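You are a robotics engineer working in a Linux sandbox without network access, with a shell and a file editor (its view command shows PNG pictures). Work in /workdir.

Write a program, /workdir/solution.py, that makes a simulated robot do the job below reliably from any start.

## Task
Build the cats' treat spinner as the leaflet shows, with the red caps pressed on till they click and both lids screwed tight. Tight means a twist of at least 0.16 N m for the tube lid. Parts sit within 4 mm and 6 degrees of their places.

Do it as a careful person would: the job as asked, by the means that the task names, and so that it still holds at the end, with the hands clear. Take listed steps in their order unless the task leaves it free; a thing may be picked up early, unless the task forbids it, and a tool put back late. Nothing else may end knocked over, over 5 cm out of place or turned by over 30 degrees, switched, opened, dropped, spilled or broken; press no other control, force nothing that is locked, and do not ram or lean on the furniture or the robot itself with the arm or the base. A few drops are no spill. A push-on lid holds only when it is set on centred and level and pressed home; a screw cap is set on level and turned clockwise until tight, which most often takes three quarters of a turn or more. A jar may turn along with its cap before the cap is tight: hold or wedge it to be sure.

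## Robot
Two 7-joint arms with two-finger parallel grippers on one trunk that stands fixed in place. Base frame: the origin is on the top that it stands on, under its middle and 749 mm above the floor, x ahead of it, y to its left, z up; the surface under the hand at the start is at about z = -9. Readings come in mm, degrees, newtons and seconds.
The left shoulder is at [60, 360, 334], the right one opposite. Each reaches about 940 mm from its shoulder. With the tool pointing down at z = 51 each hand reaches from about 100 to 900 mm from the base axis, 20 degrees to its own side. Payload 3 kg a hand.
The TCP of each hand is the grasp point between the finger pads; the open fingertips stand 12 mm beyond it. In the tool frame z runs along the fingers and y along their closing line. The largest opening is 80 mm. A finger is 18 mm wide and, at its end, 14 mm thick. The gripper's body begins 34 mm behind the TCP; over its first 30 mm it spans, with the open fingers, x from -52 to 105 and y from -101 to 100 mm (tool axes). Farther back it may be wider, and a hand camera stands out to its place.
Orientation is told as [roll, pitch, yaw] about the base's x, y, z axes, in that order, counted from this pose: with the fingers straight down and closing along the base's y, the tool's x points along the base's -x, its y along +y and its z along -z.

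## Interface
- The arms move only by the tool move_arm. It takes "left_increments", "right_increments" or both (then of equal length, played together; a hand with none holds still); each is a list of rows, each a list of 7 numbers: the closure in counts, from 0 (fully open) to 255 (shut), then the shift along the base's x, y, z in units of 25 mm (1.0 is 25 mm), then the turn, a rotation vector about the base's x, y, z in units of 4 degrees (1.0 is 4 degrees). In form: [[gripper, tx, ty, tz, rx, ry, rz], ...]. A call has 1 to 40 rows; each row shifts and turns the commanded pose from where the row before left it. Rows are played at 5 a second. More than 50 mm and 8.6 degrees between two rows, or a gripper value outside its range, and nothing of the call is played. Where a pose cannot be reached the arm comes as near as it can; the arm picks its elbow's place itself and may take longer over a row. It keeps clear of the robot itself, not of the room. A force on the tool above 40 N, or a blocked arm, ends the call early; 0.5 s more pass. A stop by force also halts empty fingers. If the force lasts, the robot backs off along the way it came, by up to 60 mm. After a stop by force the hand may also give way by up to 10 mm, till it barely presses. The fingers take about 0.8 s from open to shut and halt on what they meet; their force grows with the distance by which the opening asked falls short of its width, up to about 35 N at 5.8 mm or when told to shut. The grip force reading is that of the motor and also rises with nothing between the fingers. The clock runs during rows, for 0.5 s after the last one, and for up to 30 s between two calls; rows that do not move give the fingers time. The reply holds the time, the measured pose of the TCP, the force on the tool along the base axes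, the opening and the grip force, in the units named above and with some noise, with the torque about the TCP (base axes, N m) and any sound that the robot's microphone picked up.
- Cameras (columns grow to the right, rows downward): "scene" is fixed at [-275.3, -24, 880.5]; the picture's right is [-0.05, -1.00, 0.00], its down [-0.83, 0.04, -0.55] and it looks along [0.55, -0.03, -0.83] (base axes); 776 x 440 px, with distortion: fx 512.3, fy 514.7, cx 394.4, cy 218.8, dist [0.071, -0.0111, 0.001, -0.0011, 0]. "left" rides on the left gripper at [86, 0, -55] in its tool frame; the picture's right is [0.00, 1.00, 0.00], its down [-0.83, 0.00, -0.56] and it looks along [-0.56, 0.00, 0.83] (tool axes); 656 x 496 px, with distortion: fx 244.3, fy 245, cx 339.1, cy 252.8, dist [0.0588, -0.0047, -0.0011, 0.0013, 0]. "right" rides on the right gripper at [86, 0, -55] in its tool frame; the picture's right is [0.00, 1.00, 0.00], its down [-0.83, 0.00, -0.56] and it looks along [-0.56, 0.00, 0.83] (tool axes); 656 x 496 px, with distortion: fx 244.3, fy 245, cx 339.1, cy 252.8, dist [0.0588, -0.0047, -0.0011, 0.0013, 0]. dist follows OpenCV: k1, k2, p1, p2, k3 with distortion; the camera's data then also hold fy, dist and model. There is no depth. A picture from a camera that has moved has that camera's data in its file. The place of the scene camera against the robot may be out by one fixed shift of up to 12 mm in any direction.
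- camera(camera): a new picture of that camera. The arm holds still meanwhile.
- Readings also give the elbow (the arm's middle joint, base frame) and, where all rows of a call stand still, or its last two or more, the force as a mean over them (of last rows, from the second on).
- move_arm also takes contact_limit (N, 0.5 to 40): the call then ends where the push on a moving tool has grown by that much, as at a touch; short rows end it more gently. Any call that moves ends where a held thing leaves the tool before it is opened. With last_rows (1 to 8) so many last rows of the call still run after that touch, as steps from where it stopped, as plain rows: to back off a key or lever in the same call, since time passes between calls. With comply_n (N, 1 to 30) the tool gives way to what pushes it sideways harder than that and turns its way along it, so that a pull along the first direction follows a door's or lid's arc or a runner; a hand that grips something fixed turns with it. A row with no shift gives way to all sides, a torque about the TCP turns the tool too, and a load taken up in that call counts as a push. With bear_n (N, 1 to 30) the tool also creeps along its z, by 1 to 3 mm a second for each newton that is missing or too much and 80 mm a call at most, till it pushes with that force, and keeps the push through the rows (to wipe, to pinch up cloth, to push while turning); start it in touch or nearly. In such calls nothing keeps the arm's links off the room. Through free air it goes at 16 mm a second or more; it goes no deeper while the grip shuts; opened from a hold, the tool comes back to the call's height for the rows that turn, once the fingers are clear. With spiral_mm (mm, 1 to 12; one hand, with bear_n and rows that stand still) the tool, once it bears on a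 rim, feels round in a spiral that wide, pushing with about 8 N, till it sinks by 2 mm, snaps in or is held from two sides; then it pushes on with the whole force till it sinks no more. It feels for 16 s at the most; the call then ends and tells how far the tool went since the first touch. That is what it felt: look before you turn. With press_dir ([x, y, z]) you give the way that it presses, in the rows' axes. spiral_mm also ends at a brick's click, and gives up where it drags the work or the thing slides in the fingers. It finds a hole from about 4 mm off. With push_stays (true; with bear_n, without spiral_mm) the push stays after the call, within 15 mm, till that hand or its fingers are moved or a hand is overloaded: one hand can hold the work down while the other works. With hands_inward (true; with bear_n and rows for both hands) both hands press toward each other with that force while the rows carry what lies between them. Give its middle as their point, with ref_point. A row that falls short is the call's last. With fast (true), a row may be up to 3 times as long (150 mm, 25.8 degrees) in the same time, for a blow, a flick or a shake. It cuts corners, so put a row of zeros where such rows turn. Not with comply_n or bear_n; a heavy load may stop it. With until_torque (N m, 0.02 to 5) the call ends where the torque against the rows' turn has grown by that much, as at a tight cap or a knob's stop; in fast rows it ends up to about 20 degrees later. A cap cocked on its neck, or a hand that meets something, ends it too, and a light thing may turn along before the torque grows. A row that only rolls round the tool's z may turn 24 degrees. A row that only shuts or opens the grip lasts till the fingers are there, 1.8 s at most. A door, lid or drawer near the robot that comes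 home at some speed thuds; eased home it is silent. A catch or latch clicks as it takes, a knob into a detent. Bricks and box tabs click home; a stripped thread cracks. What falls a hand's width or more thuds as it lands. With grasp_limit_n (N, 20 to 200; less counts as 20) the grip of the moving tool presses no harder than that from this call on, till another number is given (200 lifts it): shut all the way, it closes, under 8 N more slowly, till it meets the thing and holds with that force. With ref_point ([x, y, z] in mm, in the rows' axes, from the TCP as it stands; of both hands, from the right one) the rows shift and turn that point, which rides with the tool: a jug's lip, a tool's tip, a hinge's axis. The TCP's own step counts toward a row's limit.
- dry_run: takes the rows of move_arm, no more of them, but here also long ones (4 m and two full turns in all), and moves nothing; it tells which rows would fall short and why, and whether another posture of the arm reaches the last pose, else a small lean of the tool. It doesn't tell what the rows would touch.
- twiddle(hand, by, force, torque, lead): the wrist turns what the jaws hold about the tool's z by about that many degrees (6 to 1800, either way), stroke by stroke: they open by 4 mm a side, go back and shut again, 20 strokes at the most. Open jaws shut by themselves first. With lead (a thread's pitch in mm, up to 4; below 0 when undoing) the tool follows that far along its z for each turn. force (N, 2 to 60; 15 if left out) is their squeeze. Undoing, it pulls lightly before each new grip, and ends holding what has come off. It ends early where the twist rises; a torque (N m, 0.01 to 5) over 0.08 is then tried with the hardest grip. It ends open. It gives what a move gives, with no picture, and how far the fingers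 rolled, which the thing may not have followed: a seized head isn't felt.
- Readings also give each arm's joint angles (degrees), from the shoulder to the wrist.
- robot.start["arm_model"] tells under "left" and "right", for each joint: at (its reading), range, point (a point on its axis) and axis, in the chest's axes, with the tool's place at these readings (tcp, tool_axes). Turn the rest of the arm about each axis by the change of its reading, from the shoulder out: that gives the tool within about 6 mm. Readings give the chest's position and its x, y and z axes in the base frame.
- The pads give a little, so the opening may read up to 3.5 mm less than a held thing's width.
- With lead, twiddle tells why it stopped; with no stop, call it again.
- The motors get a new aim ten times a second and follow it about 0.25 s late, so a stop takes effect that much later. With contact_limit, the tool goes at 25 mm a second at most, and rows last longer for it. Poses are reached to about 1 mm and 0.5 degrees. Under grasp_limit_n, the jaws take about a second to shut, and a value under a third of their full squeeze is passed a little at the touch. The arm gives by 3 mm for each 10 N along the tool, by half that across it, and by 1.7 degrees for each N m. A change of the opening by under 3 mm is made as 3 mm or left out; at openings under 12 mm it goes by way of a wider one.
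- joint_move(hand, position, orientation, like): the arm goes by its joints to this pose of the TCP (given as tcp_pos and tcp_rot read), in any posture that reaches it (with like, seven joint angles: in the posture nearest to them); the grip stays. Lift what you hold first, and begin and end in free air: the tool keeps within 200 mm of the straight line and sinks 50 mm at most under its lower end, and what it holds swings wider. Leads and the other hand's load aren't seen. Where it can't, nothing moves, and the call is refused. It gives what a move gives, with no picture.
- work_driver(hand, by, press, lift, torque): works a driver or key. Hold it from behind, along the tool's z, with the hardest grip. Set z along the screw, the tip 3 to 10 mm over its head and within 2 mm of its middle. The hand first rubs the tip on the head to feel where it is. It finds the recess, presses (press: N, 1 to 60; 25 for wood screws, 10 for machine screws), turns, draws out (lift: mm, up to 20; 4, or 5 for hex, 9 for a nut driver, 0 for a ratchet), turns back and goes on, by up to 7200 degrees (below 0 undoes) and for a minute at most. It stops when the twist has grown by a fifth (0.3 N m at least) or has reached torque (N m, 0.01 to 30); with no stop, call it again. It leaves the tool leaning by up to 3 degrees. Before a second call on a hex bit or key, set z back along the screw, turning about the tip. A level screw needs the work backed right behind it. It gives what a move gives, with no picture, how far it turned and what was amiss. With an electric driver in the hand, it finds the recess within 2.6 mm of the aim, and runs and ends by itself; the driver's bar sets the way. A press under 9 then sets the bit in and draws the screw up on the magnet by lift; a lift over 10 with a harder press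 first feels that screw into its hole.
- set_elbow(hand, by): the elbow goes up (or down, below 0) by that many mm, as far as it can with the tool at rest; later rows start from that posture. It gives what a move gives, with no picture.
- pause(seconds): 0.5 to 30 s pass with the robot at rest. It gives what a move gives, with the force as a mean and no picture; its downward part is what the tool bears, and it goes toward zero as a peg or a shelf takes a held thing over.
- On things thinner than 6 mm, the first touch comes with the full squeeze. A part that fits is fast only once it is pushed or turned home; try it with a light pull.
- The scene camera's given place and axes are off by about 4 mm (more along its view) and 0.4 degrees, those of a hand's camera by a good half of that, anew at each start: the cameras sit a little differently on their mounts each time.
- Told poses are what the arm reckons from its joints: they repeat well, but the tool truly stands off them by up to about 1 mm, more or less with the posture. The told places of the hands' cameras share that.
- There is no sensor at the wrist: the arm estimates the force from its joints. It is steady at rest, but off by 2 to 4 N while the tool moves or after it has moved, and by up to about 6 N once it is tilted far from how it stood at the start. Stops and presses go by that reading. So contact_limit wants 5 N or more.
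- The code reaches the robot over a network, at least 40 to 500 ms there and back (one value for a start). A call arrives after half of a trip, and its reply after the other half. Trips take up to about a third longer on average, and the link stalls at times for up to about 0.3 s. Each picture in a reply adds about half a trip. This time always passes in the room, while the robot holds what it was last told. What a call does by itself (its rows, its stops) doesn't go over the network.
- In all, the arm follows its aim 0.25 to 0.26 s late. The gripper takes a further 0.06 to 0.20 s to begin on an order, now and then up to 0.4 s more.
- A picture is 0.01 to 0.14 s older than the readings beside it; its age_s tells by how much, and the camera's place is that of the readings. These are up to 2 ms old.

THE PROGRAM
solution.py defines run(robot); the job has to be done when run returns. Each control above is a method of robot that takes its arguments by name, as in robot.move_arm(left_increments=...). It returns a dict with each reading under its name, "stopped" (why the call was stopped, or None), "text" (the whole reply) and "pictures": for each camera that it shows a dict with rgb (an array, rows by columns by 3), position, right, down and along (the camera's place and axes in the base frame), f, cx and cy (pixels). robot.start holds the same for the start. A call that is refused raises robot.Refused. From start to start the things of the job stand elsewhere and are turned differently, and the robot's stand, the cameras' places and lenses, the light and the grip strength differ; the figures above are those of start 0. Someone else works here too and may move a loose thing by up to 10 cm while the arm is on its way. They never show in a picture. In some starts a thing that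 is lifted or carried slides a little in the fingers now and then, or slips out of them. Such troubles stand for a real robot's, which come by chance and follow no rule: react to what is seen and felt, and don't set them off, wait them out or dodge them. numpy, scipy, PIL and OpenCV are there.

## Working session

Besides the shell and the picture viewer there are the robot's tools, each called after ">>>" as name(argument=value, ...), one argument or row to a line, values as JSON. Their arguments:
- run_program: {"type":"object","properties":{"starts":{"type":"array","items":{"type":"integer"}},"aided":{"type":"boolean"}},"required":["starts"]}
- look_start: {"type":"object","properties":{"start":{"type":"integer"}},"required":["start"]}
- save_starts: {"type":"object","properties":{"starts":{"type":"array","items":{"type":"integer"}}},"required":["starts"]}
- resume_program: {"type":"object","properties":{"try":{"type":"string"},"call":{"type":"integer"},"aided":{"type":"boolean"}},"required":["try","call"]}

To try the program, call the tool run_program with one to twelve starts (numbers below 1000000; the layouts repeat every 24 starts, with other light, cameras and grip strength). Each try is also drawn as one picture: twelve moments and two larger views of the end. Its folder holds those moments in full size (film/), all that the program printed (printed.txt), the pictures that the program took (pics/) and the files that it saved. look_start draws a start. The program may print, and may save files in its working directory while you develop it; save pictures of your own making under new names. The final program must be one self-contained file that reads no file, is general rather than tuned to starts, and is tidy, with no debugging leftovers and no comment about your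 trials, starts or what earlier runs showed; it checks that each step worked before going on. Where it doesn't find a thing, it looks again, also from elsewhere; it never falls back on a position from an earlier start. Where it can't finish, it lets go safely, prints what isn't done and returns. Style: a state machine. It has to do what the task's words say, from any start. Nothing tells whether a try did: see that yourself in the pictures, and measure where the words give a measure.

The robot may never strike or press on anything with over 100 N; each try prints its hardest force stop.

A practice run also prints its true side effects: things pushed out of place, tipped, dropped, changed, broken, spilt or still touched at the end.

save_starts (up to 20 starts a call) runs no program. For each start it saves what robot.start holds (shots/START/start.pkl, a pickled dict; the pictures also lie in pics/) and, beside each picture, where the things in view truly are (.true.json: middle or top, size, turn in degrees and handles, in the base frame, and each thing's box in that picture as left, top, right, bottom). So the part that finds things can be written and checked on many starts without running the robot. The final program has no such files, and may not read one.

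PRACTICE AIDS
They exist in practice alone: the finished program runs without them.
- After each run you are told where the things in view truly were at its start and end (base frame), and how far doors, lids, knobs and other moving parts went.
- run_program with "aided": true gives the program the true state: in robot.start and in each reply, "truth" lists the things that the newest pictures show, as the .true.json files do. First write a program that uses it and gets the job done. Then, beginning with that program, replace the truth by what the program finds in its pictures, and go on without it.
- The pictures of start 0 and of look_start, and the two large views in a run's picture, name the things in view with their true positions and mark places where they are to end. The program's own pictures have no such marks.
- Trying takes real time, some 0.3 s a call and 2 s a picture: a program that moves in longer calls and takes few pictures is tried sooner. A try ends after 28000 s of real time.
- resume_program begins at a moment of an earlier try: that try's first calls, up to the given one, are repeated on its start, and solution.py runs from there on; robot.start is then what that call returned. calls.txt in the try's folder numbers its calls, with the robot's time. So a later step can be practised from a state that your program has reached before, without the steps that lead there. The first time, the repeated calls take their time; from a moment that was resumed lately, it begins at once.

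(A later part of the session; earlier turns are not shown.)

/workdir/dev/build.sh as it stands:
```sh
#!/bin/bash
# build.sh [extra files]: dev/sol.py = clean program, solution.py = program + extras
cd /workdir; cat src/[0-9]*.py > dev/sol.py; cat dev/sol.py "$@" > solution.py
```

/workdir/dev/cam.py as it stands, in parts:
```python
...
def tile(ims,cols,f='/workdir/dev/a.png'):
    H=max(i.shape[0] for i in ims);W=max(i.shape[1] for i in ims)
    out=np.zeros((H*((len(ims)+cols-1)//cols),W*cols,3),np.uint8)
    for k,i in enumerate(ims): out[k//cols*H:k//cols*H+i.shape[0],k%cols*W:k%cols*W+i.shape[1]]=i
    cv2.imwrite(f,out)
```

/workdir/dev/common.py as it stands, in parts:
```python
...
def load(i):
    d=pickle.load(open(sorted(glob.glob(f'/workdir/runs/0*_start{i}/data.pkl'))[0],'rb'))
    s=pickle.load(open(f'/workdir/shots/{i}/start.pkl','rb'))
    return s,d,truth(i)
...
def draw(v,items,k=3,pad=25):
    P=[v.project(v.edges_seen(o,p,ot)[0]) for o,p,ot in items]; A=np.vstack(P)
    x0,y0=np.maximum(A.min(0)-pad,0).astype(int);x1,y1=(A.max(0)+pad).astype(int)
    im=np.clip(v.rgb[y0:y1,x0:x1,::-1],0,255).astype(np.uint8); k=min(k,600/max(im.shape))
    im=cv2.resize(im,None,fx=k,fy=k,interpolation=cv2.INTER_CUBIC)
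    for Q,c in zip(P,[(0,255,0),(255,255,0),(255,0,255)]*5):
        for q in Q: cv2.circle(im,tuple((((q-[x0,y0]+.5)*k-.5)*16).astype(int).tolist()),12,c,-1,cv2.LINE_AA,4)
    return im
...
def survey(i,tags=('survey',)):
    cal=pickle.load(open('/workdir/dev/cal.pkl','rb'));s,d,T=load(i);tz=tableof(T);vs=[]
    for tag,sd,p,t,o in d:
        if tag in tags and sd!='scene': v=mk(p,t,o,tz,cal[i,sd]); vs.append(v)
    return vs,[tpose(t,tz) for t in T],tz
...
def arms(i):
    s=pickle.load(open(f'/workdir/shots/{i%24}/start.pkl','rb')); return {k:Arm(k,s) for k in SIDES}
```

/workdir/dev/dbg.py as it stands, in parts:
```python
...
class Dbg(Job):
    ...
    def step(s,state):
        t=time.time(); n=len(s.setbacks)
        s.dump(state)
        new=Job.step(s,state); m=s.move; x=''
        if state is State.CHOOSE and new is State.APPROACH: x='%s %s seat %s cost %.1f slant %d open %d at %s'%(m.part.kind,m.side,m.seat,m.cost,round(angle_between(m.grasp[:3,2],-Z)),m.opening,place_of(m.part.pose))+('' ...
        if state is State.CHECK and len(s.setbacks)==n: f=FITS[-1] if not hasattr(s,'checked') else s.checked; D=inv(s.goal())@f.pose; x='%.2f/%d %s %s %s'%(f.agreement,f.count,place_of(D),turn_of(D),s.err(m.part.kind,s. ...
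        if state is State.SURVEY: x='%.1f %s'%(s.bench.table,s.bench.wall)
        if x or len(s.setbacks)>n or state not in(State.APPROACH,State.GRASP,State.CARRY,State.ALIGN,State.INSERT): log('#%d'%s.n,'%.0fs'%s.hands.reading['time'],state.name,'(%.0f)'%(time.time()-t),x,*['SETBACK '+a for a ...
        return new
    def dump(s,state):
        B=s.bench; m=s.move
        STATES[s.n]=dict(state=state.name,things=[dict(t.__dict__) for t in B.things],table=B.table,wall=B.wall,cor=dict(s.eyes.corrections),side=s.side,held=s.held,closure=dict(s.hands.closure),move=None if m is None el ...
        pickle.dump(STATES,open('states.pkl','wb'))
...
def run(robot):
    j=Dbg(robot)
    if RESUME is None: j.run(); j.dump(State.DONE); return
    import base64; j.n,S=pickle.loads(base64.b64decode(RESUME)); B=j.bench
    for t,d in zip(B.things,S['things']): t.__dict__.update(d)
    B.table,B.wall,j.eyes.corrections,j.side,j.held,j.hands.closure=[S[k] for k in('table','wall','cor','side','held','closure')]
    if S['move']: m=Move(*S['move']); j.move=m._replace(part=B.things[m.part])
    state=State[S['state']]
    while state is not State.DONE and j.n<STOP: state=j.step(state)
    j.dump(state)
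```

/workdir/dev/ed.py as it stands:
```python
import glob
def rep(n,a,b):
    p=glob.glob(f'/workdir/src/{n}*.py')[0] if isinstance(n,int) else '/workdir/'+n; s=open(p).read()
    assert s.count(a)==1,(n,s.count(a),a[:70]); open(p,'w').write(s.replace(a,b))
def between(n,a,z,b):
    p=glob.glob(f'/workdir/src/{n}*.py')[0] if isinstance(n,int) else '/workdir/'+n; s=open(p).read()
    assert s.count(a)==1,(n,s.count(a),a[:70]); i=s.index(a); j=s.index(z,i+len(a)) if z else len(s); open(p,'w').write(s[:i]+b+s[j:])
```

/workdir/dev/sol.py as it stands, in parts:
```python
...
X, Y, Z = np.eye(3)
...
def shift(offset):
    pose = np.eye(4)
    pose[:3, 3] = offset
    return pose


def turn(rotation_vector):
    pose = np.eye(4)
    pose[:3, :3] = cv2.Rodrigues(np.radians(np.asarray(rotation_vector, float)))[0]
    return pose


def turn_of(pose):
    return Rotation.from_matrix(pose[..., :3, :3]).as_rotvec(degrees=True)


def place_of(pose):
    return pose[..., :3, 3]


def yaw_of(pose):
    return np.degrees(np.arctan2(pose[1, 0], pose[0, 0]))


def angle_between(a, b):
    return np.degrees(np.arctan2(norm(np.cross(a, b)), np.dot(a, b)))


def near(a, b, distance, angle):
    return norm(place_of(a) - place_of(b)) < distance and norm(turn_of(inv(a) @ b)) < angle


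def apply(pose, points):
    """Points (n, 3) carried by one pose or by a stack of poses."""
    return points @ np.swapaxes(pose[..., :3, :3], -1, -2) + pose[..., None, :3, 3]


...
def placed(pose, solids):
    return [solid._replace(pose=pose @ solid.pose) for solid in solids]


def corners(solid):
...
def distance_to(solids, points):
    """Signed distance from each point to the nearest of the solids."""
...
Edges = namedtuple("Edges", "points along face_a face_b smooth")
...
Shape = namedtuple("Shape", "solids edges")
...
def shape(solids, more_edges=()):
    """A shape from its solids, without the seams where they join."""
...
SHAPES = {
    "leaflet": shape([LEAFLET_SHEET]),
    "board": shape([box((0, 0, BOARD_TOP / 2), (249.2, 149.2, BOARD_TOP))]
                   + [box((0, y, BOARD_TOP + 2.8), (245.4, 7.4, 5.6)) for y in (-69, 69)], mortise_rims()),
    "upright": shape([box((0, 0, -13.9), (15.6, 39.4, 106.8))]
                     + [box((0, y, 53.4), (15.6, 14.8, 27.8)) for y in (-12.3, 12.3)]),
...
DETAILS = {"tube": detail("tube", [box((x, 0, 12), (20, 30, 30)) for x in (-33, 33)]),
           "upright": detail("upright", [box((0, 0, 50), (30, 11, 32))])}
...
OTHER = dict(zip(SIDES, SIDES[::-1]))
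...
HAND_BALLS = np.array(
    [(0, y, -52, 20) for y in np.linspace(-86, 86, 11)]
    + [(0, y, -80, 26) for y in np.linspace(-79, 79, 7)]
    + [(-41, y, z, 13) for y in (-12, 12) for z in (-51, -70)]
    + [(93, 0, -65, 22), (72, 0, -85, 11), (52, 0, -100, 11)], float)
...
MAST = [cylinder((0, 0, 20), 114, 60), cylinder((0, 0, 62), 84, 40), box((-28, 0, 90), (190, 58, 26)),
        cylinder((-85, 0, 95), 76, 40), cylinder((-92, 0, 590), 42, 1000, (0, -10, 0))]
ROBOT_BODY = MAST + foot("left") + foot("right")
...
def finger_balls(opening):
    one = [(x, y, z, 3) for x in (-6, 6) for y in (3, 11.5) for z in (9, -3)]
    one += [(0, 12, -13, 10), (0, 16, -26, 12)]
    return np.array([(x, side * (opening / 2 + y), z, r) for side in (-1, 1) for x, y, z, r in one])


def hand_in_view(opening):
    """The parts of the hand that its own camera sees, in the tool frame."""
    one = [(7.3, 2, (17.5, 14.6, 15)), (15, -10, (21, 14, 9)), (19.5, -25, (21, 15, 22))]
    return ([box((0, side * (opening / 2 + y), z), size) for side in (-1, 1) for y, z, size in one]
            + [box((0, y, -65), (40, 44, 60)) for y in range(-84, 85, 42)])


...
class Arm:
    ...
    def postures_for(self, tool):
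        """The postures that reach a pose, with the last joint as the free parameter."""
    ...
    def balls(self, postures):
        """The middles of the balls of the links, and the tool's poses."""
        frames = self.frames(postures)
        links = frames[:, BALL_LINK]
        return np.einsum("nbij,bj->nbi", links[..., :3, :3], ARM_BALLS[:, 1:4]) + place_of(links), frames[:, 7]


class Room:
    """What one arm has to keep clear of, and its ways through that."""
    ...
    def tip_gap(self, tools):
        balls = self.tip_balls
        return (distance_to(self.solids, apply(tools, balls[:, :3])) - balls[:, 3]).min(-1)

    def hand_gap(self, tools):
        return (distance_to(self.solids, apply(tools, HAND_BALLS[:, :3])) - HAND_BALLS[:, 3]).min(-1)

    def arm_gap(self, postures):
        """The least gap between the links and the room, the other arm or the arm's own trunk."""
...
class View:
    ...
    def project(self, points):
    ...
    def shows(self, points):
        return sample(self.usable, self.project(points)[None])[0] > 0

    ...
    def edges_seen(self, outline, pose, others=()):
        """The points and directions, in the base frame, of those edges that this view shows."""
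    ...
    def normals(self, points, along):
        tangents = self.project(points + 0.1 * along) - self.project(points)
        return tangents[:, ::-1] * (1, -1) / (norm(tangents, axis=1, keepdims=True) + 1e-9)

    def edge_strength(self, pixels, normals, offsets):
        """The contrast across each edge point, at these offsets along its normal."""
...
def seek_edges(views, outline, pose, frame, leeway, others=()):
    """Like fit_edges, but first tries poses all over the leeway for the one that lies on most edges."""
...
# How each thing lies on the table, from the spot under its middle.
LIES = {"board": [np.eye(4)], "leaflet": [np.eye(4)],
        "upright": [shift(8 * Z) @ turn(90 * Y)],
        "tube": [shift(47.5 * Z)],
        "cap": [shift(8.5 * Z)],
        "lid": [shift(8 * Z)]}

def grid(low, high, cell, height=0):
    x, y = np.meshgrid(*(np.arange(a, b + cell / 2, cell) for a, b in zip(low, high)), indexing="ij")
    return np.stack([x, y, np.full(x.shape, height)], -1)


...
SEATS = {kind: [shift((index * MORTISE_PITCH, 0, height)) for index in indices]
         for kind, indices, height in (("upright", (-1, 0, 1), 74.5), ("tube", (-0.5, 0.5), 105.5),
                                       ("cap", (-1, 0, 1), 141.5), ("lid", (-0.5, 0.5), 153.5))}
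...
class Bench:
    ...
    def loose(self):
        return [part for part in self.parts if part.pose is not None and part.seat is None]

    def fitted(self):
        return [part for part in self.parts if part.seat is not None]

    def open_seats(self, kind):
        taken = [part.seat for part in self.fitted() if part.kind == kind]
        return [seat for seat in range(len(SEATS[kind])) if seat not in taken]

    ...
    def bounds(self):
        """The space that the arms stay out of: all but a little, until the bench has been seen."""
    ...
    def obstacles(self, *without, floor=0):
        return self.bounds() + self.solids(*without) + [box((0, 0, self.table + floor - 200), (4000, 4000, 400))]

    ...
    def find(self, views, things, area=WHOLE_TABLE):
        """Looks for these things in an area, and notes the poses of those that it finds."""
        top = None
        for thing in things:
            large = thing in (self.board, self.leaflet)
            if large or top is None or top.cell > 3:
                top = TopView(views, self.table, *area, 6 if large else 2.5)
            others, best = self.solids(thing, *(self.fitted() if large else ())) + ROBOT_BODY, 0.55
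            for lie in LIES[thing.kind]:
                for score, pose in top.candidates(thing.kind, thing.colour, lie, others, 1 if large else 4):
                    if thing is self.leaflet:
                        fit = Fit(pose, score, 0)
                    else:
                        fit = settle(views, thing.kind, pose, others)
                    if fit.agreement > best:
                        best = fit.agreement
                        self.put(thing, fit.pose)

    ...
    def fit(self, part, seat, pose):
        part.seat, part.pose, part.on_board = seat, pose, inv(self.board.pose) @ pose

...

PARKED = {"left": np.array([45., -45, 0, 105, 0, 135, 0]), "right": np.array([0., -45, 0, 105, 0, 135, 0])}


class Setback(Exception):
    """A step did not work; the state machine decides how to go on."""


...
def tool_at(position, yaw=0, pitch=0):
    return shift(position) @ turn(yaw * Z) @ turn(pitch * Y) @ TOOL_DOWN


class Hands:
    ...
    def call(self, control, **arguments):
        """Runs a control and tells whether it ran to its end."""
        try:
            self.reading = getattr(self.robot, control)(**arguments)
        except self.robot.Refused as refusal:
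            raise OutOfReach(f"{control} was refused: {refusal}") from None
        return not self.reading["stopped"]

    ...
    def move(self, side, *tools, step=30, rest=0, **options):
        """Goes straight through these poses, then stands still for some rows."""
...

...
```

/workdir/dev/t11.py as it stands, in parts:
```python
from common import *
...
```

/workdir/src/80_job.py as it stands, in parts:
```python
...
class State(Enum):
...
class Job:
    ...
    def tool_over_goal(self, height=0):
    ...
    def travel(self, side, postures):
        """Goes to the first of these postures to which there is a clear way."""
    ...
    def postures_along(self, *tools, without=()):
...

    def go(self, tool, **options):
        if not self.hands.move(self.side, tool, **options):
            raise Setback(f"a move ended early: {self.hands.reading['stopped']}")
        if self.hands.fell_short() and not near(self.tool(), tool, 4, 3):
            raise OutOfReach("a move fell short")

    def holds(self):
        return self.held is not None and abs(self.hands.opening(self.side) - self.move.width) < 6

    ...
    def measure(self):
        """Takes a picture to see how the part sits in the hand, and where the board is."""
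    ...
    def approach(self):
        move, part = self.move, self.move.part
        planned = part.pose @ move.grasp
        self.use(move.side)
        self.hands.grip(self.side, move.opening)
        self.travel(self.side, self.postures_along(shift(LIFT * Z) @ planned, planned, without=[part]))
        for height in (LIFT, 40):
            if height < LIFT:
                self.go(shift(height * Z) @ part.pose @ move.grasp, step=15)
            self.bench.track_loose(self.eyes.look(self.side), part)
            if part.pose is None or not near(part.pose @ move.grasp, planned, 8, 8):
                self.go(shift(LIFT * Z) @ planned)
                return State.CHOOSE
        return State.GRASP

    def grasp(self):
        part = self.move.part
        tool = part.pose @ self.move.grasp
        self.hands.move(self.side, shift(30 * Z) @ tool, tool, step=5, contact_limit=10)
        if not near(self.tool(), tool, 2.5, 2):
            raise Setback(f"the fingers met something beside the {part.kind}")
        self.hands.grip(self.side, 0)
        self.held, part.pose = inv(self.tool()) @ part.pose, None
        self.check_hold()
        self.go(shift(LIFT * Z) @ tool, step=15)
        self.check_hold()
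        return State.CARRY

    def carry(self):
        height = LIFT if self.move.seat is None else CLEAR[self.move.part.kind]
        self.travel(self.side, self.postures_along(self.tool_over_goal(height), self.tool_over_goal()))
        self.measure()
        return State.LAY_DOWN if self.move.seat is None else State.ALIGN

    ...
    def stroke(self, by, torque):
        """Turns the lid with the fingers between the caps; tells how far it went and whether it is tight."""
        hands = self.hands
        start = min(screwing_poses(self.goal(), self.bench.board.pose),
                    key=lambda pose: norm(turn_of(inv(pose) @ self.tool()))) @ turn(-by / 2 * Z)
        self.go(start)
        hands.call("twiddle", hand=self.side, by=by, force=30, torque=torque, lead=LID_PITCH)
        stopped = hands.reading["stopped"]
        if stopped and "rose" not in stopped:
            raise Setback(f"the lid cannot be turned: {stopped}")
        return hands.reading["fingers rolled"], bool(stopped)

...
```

```bash
cd /workdir/dev && cat > ../src/70_planning.py <<'E'
# ---------------------------------------------------------------- choosing what to move how

# tool is the tool's pose in the part's frame.
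Grasp = namedtuple("Grasp", "cost tool width")

# A way to take a part; lift leads from the grasp to where the arm is free to travel.
Pick = namedtuple("Pick", "cost side tool width opening lift")

# A move of a part to a seat, or with seat None to a better spot on the table.
# goal is the part's pose in the frame of its seat, or in the base frame.
Move = namedtuple("Move", "cost part pick seat goal")

# Heights of a part above its seat: where it first may touch, and where it is clear of everything.
ENTRY = {"upright": 20, "tube": 31, "cap": 9, "lid": 8}
CLEAR = {"upright": 95, "tube": 115, "cap": 50, "lid": 40}
TRAVEL_HEIGHT = 80
LIFT = 115
HOVER = 40
STROKE = 54

SYMMETRIES = {kind: [turn(angle * Z) for angle in range(0, 360, 30 if kind == "lid" else 180)]
              for kind in SEATS}

# Tilts from which a part that is let go on the table settles into its proper lie.
SETTLING_TILTS = {"upright": [20 * Y, 58 * X], "tube": [], "cap": [15 * Y, 30 * Y, 20 * X, 45 * X],
                  "lid": [25 * Y, 25 * X, 45 * Y, 45 * X]}


def top_grasps(height, width, yaws=(0,)):
    return [Grasp(abs(pitch) / 12 + abs(yaw) / 10, tool_at((0, 0, height + abs(pitch) / 15), yaw, pitch), width)
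            for yaw in yaws for pitch in (0, 15, -15, 30, -25)]


# The grasps with which a part can be fitted. The slanted ones stand an upright up without letting go.
GRASPS = {"upright": [Grasp(cost, tool_at((-7.5, 0, z), 0, -slant), 40)
                      for slant, z, cost in ((45, 37.5, 0), (45, 52, 0.6), (55, 42, 0.4), (65, 52, 1.2))],
          "tube": top_grasps(29, 44, (0, 20, -20)), "cap": top_grasps(6, 46.5), "lid": top_grasps(6.5, 49.5)}

# Where else the fingers can close on a part: cost, height in the part, yaw of the grasp, width.
PINCHES = {"upright": [(abs(z) / 50, z, 0, 40) for z in (0, -45, 45)] + [(0.5, z, 90, 16) for z in (-25, 20)],
           "tube": [(cost, z, yaw, 44) for cost, z in ((0, 29), (0.5, 34), (0.6, -22)) for yaw in range(0, 180, 15)],
           "cap": [(0, 0, 0, 46.5), (0, 0, 90, 22.5)], "lid": [(0, 0, 0, 49.5)]}


def bottom_of(kind, pose):
    return min(corners(solid)[:, 2].min() for solid in placed(pose, SHAPES[kind].solids))


def any_grasps(kind, pose):
    """Grasps from above for a part in any pose, with the fingertips short of what it lies on."""
    for (cost, z, yaw, width), symmetry in itertools.product(PINCHES[kind], SYMMETRIES[kind]):
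        tips = finger_balls(width + 7)
        for pitch in range(-180, 180, 15):
            tool = pose @ symmetry @ tool_at((0, 0, z), yaw, pitch)
            slant = angle_between(tool[:3, 2], -Z)
            if slant > 62:
                continue
            rise = max(0, bottom_of(kind, pose) + 2.5 - (apply(tool, tips[:, :3])[:, 2] - tips[:, 3]).min())
            tool = inv(pose) @ shift(rise * Z) @ tool
            tool = tool @ shift(apply(inv(tool), z * Z[None])[0, 1] * Y)
            palm_gap = (distance_to(SHAPES[kind].solids, apply(tool, HAND_BALLS[:, :3])) - HAND_BALLS[:, 3]).min()
            on_pins = kind == "tube" and distance_to(placed(tool, hand_in_view(width)),
                                                     DETAILS[kind].edges.points).min() < 4.5
            if rise < 10.5 and palm_gap > 2 and not on_pins:
                yield Grasp(cost + (slant / 25) ** 2, tool, width)


def screwing_poses(lid, board):
    """The two poses of the tool round a lid that have the fingers midway between the caps."""
    return [tool_at(place_of(lid) + 5 * Z, yaw_of(board) + yaw) for yaw in (0, 180)]


def load_balls(kind, pose):
    """Balls that fill the extent of a part in that pose."""
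    extent = np.vstack([corners(solid) for solid in SHAPES[kind].solids]).max(0) - 4
    points = np.array(list(itertools.product(*(np.linspace(-half, half, int(half / 11) + 2) for half in extent))))
    return np.column_stack([apply(pose, points), np.full(len(points), 9)])


def way_down(tool, lift):
    return [shift(lift) @ tool, shift(HOVER * Z) @ tool, tool]


def way_in(kind, goal, grasp, board):
    """The poses that the tool goes through to fit a part."""
    tools = [shift(CLEAR[kind] * Z) @ goal @ grasp, goal @ grasp]
    if kind == "lid":
        middle = nearest_in_turn(screwing_poses(goal, board), tools[1])
        tools += [middle @ turn(side * STROKE / 2 * Z) for side in (-1, 1)] + tools[1:]
    return tools


class Planner:
    """Finds the least awkward next move. failures lists the poses at which a hand has had trouble."""

    EASY = 7

    def __init__(self, bench, arms, failures=()):
        self.bench, self.arms, self.failures, self.known = bench, arms, failures, {}

    def room(self, side, solids, opening):
        other = OTHER[side]
        return Room(self.arms[side], solids, self.arms[other].balls(PARKED[other])[0][0], opening)

    def reach_cost(self, side, solids, opening, tools):
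        """How awkward it is to go through these poses; infinite if it cannot be done."""
        failed = sum(weight for weight, hand, aim in self.failures if hand == side and near(tools[-1], aim, 25, 12))
        return min(self.room(side, solids, opening).postures_along(tools)[1], default=np.inf) + failed

    def pick(self, part, pose, side, grasp):
        """How to take a part with this grasp, or None."""
        tool, things, solids = pose @ grasp.tool, self.bench.solids(part), self.bench.obstacles(part)
        openings = [(cost, grasp.width + spare) for spare, gap, cost in ((16, 2, 0), (7, 0.5, 0.8), (4, 0.5, 2))
                    if self.room(side, things, grasp.width + spare).tip_gap(tool) > gap]
        if not openings or self.room(side, solids, grasp.width).hand_gap(tool) < 1.5:
            return None
        cost, opening = openings[0]
        inward = (np.array([450, 0, 0]) - place_of(tool)) * (1, 1, 0)
        best = Pick(np.inf, side, grasp.tool, grasp.width, opening, None)
        for aside in (0 * X, 60 * inward / norm(inward), 130 * inward / norm(inward)):
            lift = LIFT * Z + aside
            swept = load_balls(part.kind, pose)[:, None, :3] + np.linspace(HOVER * Z, lift, 5)
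            if best.cost > 5 and distance_to(things, swept).min() > 5:
                best = min(best, best._replace(lift=lift, cost=norm(aside) / 100 + self.reach_cost(
                    side, solids, opening, way_down(tool, lift))), key=first)
        return best._replace(cost=best.cost + cost + grasp.cost) if best.cost < np.inf else None

    def best_fit(self, kind, seat, side, grasp, filled=()):
        """The cost and the part's turn for fitting it, if the seats in filled were taken before."""
        key = (kind, seat, side, grasp.tool.tobytes(), frozenset(filled))
        if key not in self.known:
            board = self.bench.board.pose
            seats = [board @ pose for pose in SEATS[kind]]
            solids = self.bench.obstacles() + [solid for other in filled
                                               for solid in placed(seats[other], SHAPES[kind].solids)]
            self.known[key] = min(((self.reach_cost(side, solids, grasp.width + 12,
                                                    way_in(kind, seats[seat] @ goal, grasp.tool, board)), goal)
                                   for goal in (np.eye(4), turn(180 * Z))), key=first)
        return self.known[key]

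    def next_seats(self, kind):
        """The seats that may be filled next, with the cost that each choice adds for the rest."""
        seats = self.bench.open_seats(kind)
        if kind != "upright":
            return dict.fromkeys(seats, 0)

        def cost_after(order):
            return sum(min(50, *(grasp.cost + self.best_fit(kind, seat, side, grasp, order[:index])[0]
                                 for side in SIDES for grasp in GRASPS[kind]))
                       for index, seat in enumerate(order) if index)

        return {seat: min(cost_after(order) for order in itertools.permutations(seats) if order[0] == seat)
                for seat in seats}

    def fitting_move(self, part, pose):
        """The best move of a part from that pose to a seat."""
        seats, best = self.next_seats(part.kind), Move(np.inf, part, None, None, None)
        for grasp, side in itertools.product(GRASPS[part.kind], SIDES):
            if grasp.cost >= best.cost:
                continue
            cost, goal, seat = min((self.best_fit(part.kind, seat, side, grasp) + (seat,) for seat in seats),
                                   key=lambda fit: fit[0] + seats[fit[2]])
            cost += seats[seat] - min(seats.values())
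            for symmetry in SYMMETRIES[part.kind]:
                if cost + grasp.cost + 0.3 < best.cost:
                    pick = self.pick(part, pose, side, grasp._replace(tool=symmetry @ grasp.tool))
                    if pick and cost + pick.cost < best.cost:
                        best = Move(cost + pick.cost, part, pick, seat, goal @ inv(symmetry))
        return best

    def free_spots(self, part):
        """Spots on the table that both arms reach and that have much room round them."""
        spots = grid((220, -380), (560, 300), 20, self.bench.table).reshape(-1, 3)
        room = np.minimum(distance_to(self.bench.solids(part), spots + 8 * Z),
                          distance_to(self.bench.bounds() + self.bench.leaflet.solids() + ROBOT_BODY, spots) - 70)
        merit = np.where(room > 55, room.clip(0, 130) - norm(spots[:, :2] - (370, 0), axis=1) / 8, -np.inf)
        for _ in range(5):
            if merit.max() > -np.inf:
                spot = spots[merit.argmax()]
                merit[norm(spots - spot, axis=1) < 90] = -np.inf
                yield spot

    def resting_poses(self, part, tilts):
        """Poses in which a part may be let go on the table, each with the pose in which it then lies."""
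        kind, table = part.kind, self.bench.table
        faces = (0, 180) if kind == "upright" else (0,)
        for spot, yaw, face in itertools.product(self.free_spots(part), range(0, 360, 45), faces):
            frame, lie = shift(spot) @ turn(yaw * Z), LIES[kind] @ turn(face * Z)
            if distance_to(self.bench.solids(part), load_balls(kind, frame @ lie)[:, :3]).min() > 30:
                for pose in (frame @ turn(tilt) @ lie for tilt in tilts):
                    yield shift((table - bottom_of(kind, pose)) * Z) @ pose, frame @ lie

    def laying_move(self, part, picks):
        """The best move that lays a part down, with one of these picks, where it can be taken for fitting."""
        solids, best = self.bench.obstacles(part), Move(np.inf, part, None, None, None)
        for tilts in [[0 * X]] + [[tilt, -tilt] for tilt in SETTLING_TILTS[part.kind]]:
            for goal, settled in self.resting_poses(part, tilts) if picks and best.cost > 11 else ():
                cost, pick = min(((pick.cost + self.reach_cost(pick.side, solids, pick.width + 12,
                                                               way_down(goal @ pick.tool, LIFT * Z)), pick)
                                  for pick in picks), key=first)
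                if 3.5 + 0.6 * cost < best.cost:
                    cost += min(self.fitting_move(part, settled).cost, 50)
                    best = min(best, Move(3 + 0.6 * cost, part, pick, None, goal), key=first)
        return best

    def any_picks(self, part):
        picks = [self.pick(part, part.pose, side, grasp) for grasp in any_grasps(part.kind, part.pose) for side in SIDES]
        return sorted(filter(None, picks), key=first)

    def best_move(self, kind):
        parts = [part for part in self.bench.loose() if part.kind == kind]
        best = min((self.fitting_move(part, part.pose) for part in parts), key=first)
        for part in parts:
            if best.cost > self.EASY:
                best = min(best, self.laying_move(part, self.any_picks(part)[:6]), key=first)
        return best if best.cost < np.inf else None


E
python - <<'E'
from ed import *
between(50,'LIES = {','def grid','''LIES = {"board": np.eye(4), "leaflet": np.eye(4), "upright": shift(8 * Z) @ turn(90 * Y),
        "tube": shift(47.5 * Z), "cap": shift(8.5 * Z), "lid": shift(8 * Z)}


''')
rep(55,"for lie in LIES[thing.kind]:","for lie in [LIES[thing.kind]]:")
rep(10,"def apply(",'''def nearest_in_turn(poses, pose):
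    return min(poses, key=lambda other: norm(turn_of(inv(other) @ pose)))


def apply(''')
between(60,'PARKED = ','\n\nclass Setback','PARKED = dict.fromkeys(SIDES, np.array([45., -55, 0, 100, 0, 135, 0]))\n')
s=open('../src/80_job.py').read()
for a,b in(('move.grasp','move.pick.tool'),('move.width','move.pick.width'),('move.side','move.pick.side'),('move.opening','move.pick.opening')): s=s.replace(a,b)
open('../src/80_job.py','w').write(s)
rep(80,"self.postures_along(shift(LIFT * Z) @ planned, planned, without","self.postures_along(*way_down(planned, move.pick.lift), without")
rep(80,"self.go(shift(LIFT * Z) @ planned)","self.go(shift(move.pick.lift) @ planned)")
rep(80,"        self.go(shift(LIFT * Z) @ tool, step=15)","        self.go(*way_down(tool, self.move.pick.lift)[1::-1], step=15)")
rep(80,"def go(self, tool, **options):\n        if not self.hands.move(self.side, tool,","def go(self, *tools, **options):\n        if not self.hands.move(self.side, *tools,")
rep(80,"near(self.tool(), tool, 4, 3)","near(self.tool(), tools[-1], 4, 3)")
between(80,"        height = LIFT if self.move.seat is None","        self.measure()\n        return State.LAY",'''        if self.move.seat is None:
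            tools = way_down(self.tool_over_goal(), LIFT * Z)
        else:
            tools = way_in(self.move.part.kind, self.goal(), inv(self.held), self.bench.board.pose)
        self.travel(self.side, self.postures_along(*tools))
''')
between(80,"        start = min(screwing_poses","        hands.call(\"twiddle\"","""        middle = nearest_in_turn(screwing_poses(self.goal(), self.bench.board.pose), self.tool())
        self.go(middle @ turn(-by / 2 * Z))
""")
for f in('dbg.py','t11.py'):
    s=open(f).read()
    for a,b in(('m.grasp','m.pick.tool'),('m.side','m.pick.side'),('m.opening','m.pick.opening')): s=s.replace(a,b)
    s=s.replace("part=B.things.index(m.part))","part=B.things.index(m.part),pick=tuple(m.pick))").replace("part=B.things[m.part])","part=B.things[m.part],pick=Pick(*m.pick))")
    open(f,'w').write(s)
E
./build.sh dev/dbg.py; export OMP_NUM_THREADS=1; python t11.py 0 1 2 3 4 5 6 7 8 9 10 11 >p1.txt & python t11.py 12 13 14 15 16 17 18 19 20 21 22 23 > p2.txt; wait; cat p1.txt p2.txt | sed -E 's/ [a-z][LR][0-9]:[0-3]\.[0-9]\/[0-9]+//g'
```

```text
0 uL>:8.5/75 cR>:7.9/30 t15
1 uR0:5.7/65 t6
2 t11
3 uL>:4.6/90 t14
4 uR>:6.6/120 cR0:4.6/30 cR2:6.5/15 t20
5 tR0:4.3/15 t9
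6 uR>:5.7/90 cR>:7.9/30 lL0:5.5/15 t28
7 uR>:4.4/90 tR>:4.4/15 lR>:3.8/0 t53
8 uR>:5.6/75 t17
9 uL2:5.5/45 tR>:4.1/15 cR>:6.3/15 t44
10 uL>:8.5/90 cR>:7.0/15 cR>:5.4/15 lR>:4.5/0 t62
11 uL1:5.9/65 uR>:6.0/105 t13
12 t12
13 t12
14 uR>:5.5/90 cR>:5.1/15 t28
15 tR>:6.5/45 cap NONE t21
16 uR>:4.0/90 t22
17 tL0:4.6/15 t12
18 tR>:4.2/0 cR>:4.9/15 lR>:4.2/0 t55
19 t9
20 uR>:3.9/90 tR1:5.5/15 lid NONE t26
21 tR0:4.5/15 lR>:3.6/0 t16
22 uR>:4.3/90 uL>:8.1/120 tR>:4.4/0 cR>:6.2/15 cR>:5.8/15 t71
23 t9
```

```bash
cd /workdir/dev && cat > t20.py <<'E'
from common import *
for i in (15,20):
    B=pickle.load(open(f'bench{i}.pkl','rb')); print(B.wall,[(t.kind[0],*place_of(t.pose)[:2].round().tolist(),round(yaw_of(t.pose))) for t in B.things])
vs,P,tz=survey(20); L=[p for k,p in P if k=='lid']; print([place_of(p) for p in L])
p=max(L,key=lambda p:min(norm(place_of(p)-place_of(t.pose)) for t in B.things)); ims=[]
for q in (p,B.things[-1].pose):
  for v in vs:
    if v.shows(place_of(q)[None])[0]: ims.append(draw(v,[(SHAPES['lid'],q,[])],3,30))
tile(ims,6)
E
python t20.py; grep "^15" p2.txt
```

```text
(2, np.int64(730)) [('b', 271.0, -179.0, 178), ('l', 530.0, -526.0, -90), ('u', 242.0, 189.0, 55), ('u', 266.0, 65.0, -174), ('u', 339.0, -10.0, -157), ('t', 481.0, -115.0, 13), ('t', 177.0, -492.0, 42), ('c', 73.0, -64.0, 158), ('c', 492.0, 251.0, 143), ('c', 428.0, 88.0, 119), ('l', 370.0, -662.0, 44), ('l', 528.0, -252.0, 88)]
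(11, np.int64(810)) [('b', 313.0, -173.0, 166), ('l', 590.0, -364.0, -70), ('u', 278.0, 220.0, 102), ('u', 390.0, 121.0, 103), ('u', 408.0, 24.0, -128), ('t', 524.0, -63.0, 54), ('t', 317.0, -468.0, 139), ('c', 275.0, 100.0, 94), ('c', 507.0, 255.0, 166), ('c', 685.0, 128.0, 11), ('l', 447.0, -457.0, 16), ('l', 832.0, -846.0, -7)]
[array([ 449.  , -458.  ,   -0.77]), array([ 444.  , -364.  ,   -0.77])]
15 uL2:1.3/55 uR1:1.1/55 uR0:3.9/65 tL0:0.3/0 tR>:6.5/45 tL1:0.4/0 cL1:0.6/0 cL0:0.7/0 cap NONE t21
```

View /workdir/dev/a.png

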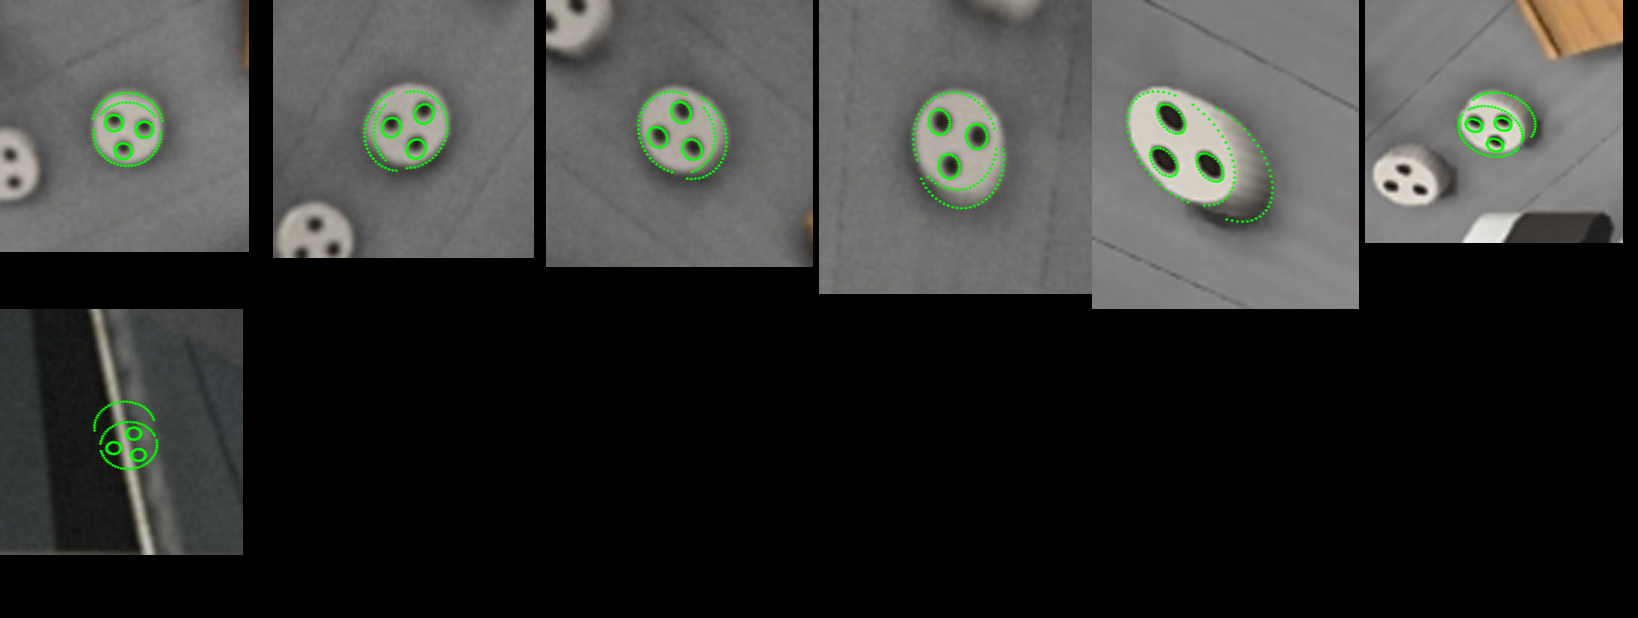

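```bash
cd /workdir/dev && cat > t21.py <<'E'
from common import *
B=pickle.load(open('bench15.pkl','rb')); A=arms(15)
for kind in('upright','tube'):
    for k,p in enumerate([p for p in B.parts if p.kind==kind]): B.fit(p,k,B.board.pose@SEATS[kind][k])
P=Planner(B,A); p=B.parts[5]
for g in any_grasps('cap',p.pose):
    T=p.pose@g.tool; R=P.room('right',B.obstacles(p),g.width+7); h=[round(R.hand_gap(shift(z*Z)@T)) for z in(0,20,40)]
    if h[0]>-6: print(T[:3,2],T[:3,0],h,[round(R.tip_gap(shift(z*Z)@T)) for z in(0,40,80)],[round(P.room(s,B.obstacles(p),30).arm_gap(A[s].postures_for(T)).max()) if len(A[s].postures_for(T)) else 0 for s in SIDES])
def measures(v,o,P,ot=()):
    p,a=v.edges_seen(o,P,ot)
    if len(p)<20: return None
    n=v.normals(p,a);px=v.project(p);off=np.arange(-8,8.1,.5);s,b=v.edge_strength(px,n,off); t,_=v.edge_strength(px,n[:,::-1]*(1,-1),np.array([-1,0,1.]))
    k=14+s[:,14:19].argmax(1);r=np.arange(len(p));pk=s[r,k];isp=(pk>=s[r,k-1])&(pk>=s[r,k+1]);base=isp&(pk/b[r,k]>.029); noise=np.percentile(s,35)
    return [base.mean(),(base&(pk>2*t.mean(1))).mean(),(base&(pk>2.5*noise)).mean(),(base&(pk>2*t.mean(1))&(pk>2*noise)).mean()]
R={};rng=np.random.default_rng(0)
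for i in (0,3,7,9,11,14,17,20,22):
    vs,P,tz=survey(i)
    for k,p in P:
        if k=='leaflet':continue
        v=min([v for v in vs if v.shows(place_of(p)[None])[0]],key=lambda v:norm(place_of(v.pose)-place_of(p)))
        for tag,q in(('T',p),('F',shift(place_of(p)+[*rng.normal(0,14,2),0])@turn(50*Z)@shift(-place_of(p))@p@turn(90*X*(k in('tube','lid'))))):
            f=max((seek_edges([v],SHAPES[k],q@turn(r),shift(place_of(q)),(6,6,.5,.01,.01,9)) for r in {'lid':[a*Z for a in range(0,120,15)],'upright':[0*X,180*X]}.get(k,[0*X])),key=lambda f:f.agreement); m=measures(v,SHAPES[k],f.pose)
            if m: R.setdefault((k,tag),[]).append([f.agreement]+m)
for k in sorted(R): print(k,np.percentile(R[k],3 if k[1]=='T' else 97,axis=0),np.median(R[k],0))
E
python t21.py
```

```text
[-0.24  0.1  -0.97] [ 0.9  -0.36 -0.26] [0, 1, 4] [3, 17, 8] [25, 25]
[-0.46  0.19 -0.87] [-0.8   0.32  0.5 ] [-1, 15, 21] [3, 20, 7] [27, 27]
[-0.66  0.26 -0.71] [-0.66  0.26  0.71] [-3, 11, 25] [3, 22, 6] [-5, -5]
('board', 'F') [0.27 0.3  0.11 0.22 0.11] [0.19 0.22 0.07 0.19 0.06]
('board', 'T') [0.96 0.97 0.89 0.97 0.89] [0.98 0.99 0.92 0.99 0.92]
('cap', 'F') [0.55 0.62 0.45 0.49 0.4 ] [0.34 0.36 0.16 0.3  0.12]
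('cap', 'T') [0.7  0.79 0.65 0.79 0.65] [0.86 0.91 0.8  0.91 0.8 ]
('lid', 'F') [0.61 0.64 0.37 0.6  0.36] [0.51 0.53 0.3  0.49 0.27]
('lid', 'T') [0.69 0.78 0.78 0.78 0.78] [0.87 0.9  0.9  0.89 0.89]
('tube', 'F') [0.44 0.47 0.26 0.37 0.25] [0.3  0.32 0.19 0.25 0.17]
('tube', 'T') [0.54 0.59 0.47 0.55 0.47] [0.74 0.84 0.69 0.78 0.68]
('upright', 'F') [0.38 0.37 0.19 0.32 0.19] [0.23 0.25 0.06 0.22 0.05]
('upright', 'T') [0.65 0.69 0.61 0.69 0.61] [0.83 0.86 0.73 0.86 0.73]
```

```bash
cd /workdir/dev && cat > t22.py <<'E'
from common import *
vs,P,tz=survey(15); M=shape(MAST)
ims=[]
for v in vs:
    if v.shows(np.array([[0,0,60.]]))[0]:
        e=M.edges;k=e.points[:,2]<200
        ims.append(draw(v,[(Shape(M.solids,Edges(*(c[k] for c in e))),np.eye(4),[])],3,15))
tile(ims[-3:],3)
E
python t22.py
```

```text
(no output)
```

View /workdir/dev/a.png

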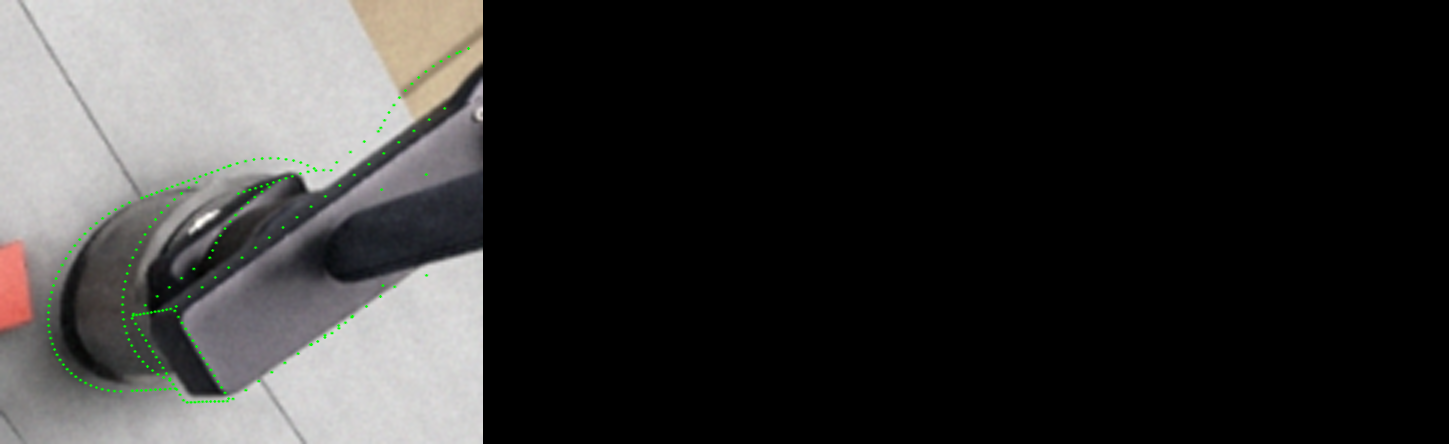

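```bash
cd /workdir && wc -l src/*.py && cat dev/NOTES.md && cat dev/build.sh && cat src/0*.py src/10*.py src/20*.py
```

```text
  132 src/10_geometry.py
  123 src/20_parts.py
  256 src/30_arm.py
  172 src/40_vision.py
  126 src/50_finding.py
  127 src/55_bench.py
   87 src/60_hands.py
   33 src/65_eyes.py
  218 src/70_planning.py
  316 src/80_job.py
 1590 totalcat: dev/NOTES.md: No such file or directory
```

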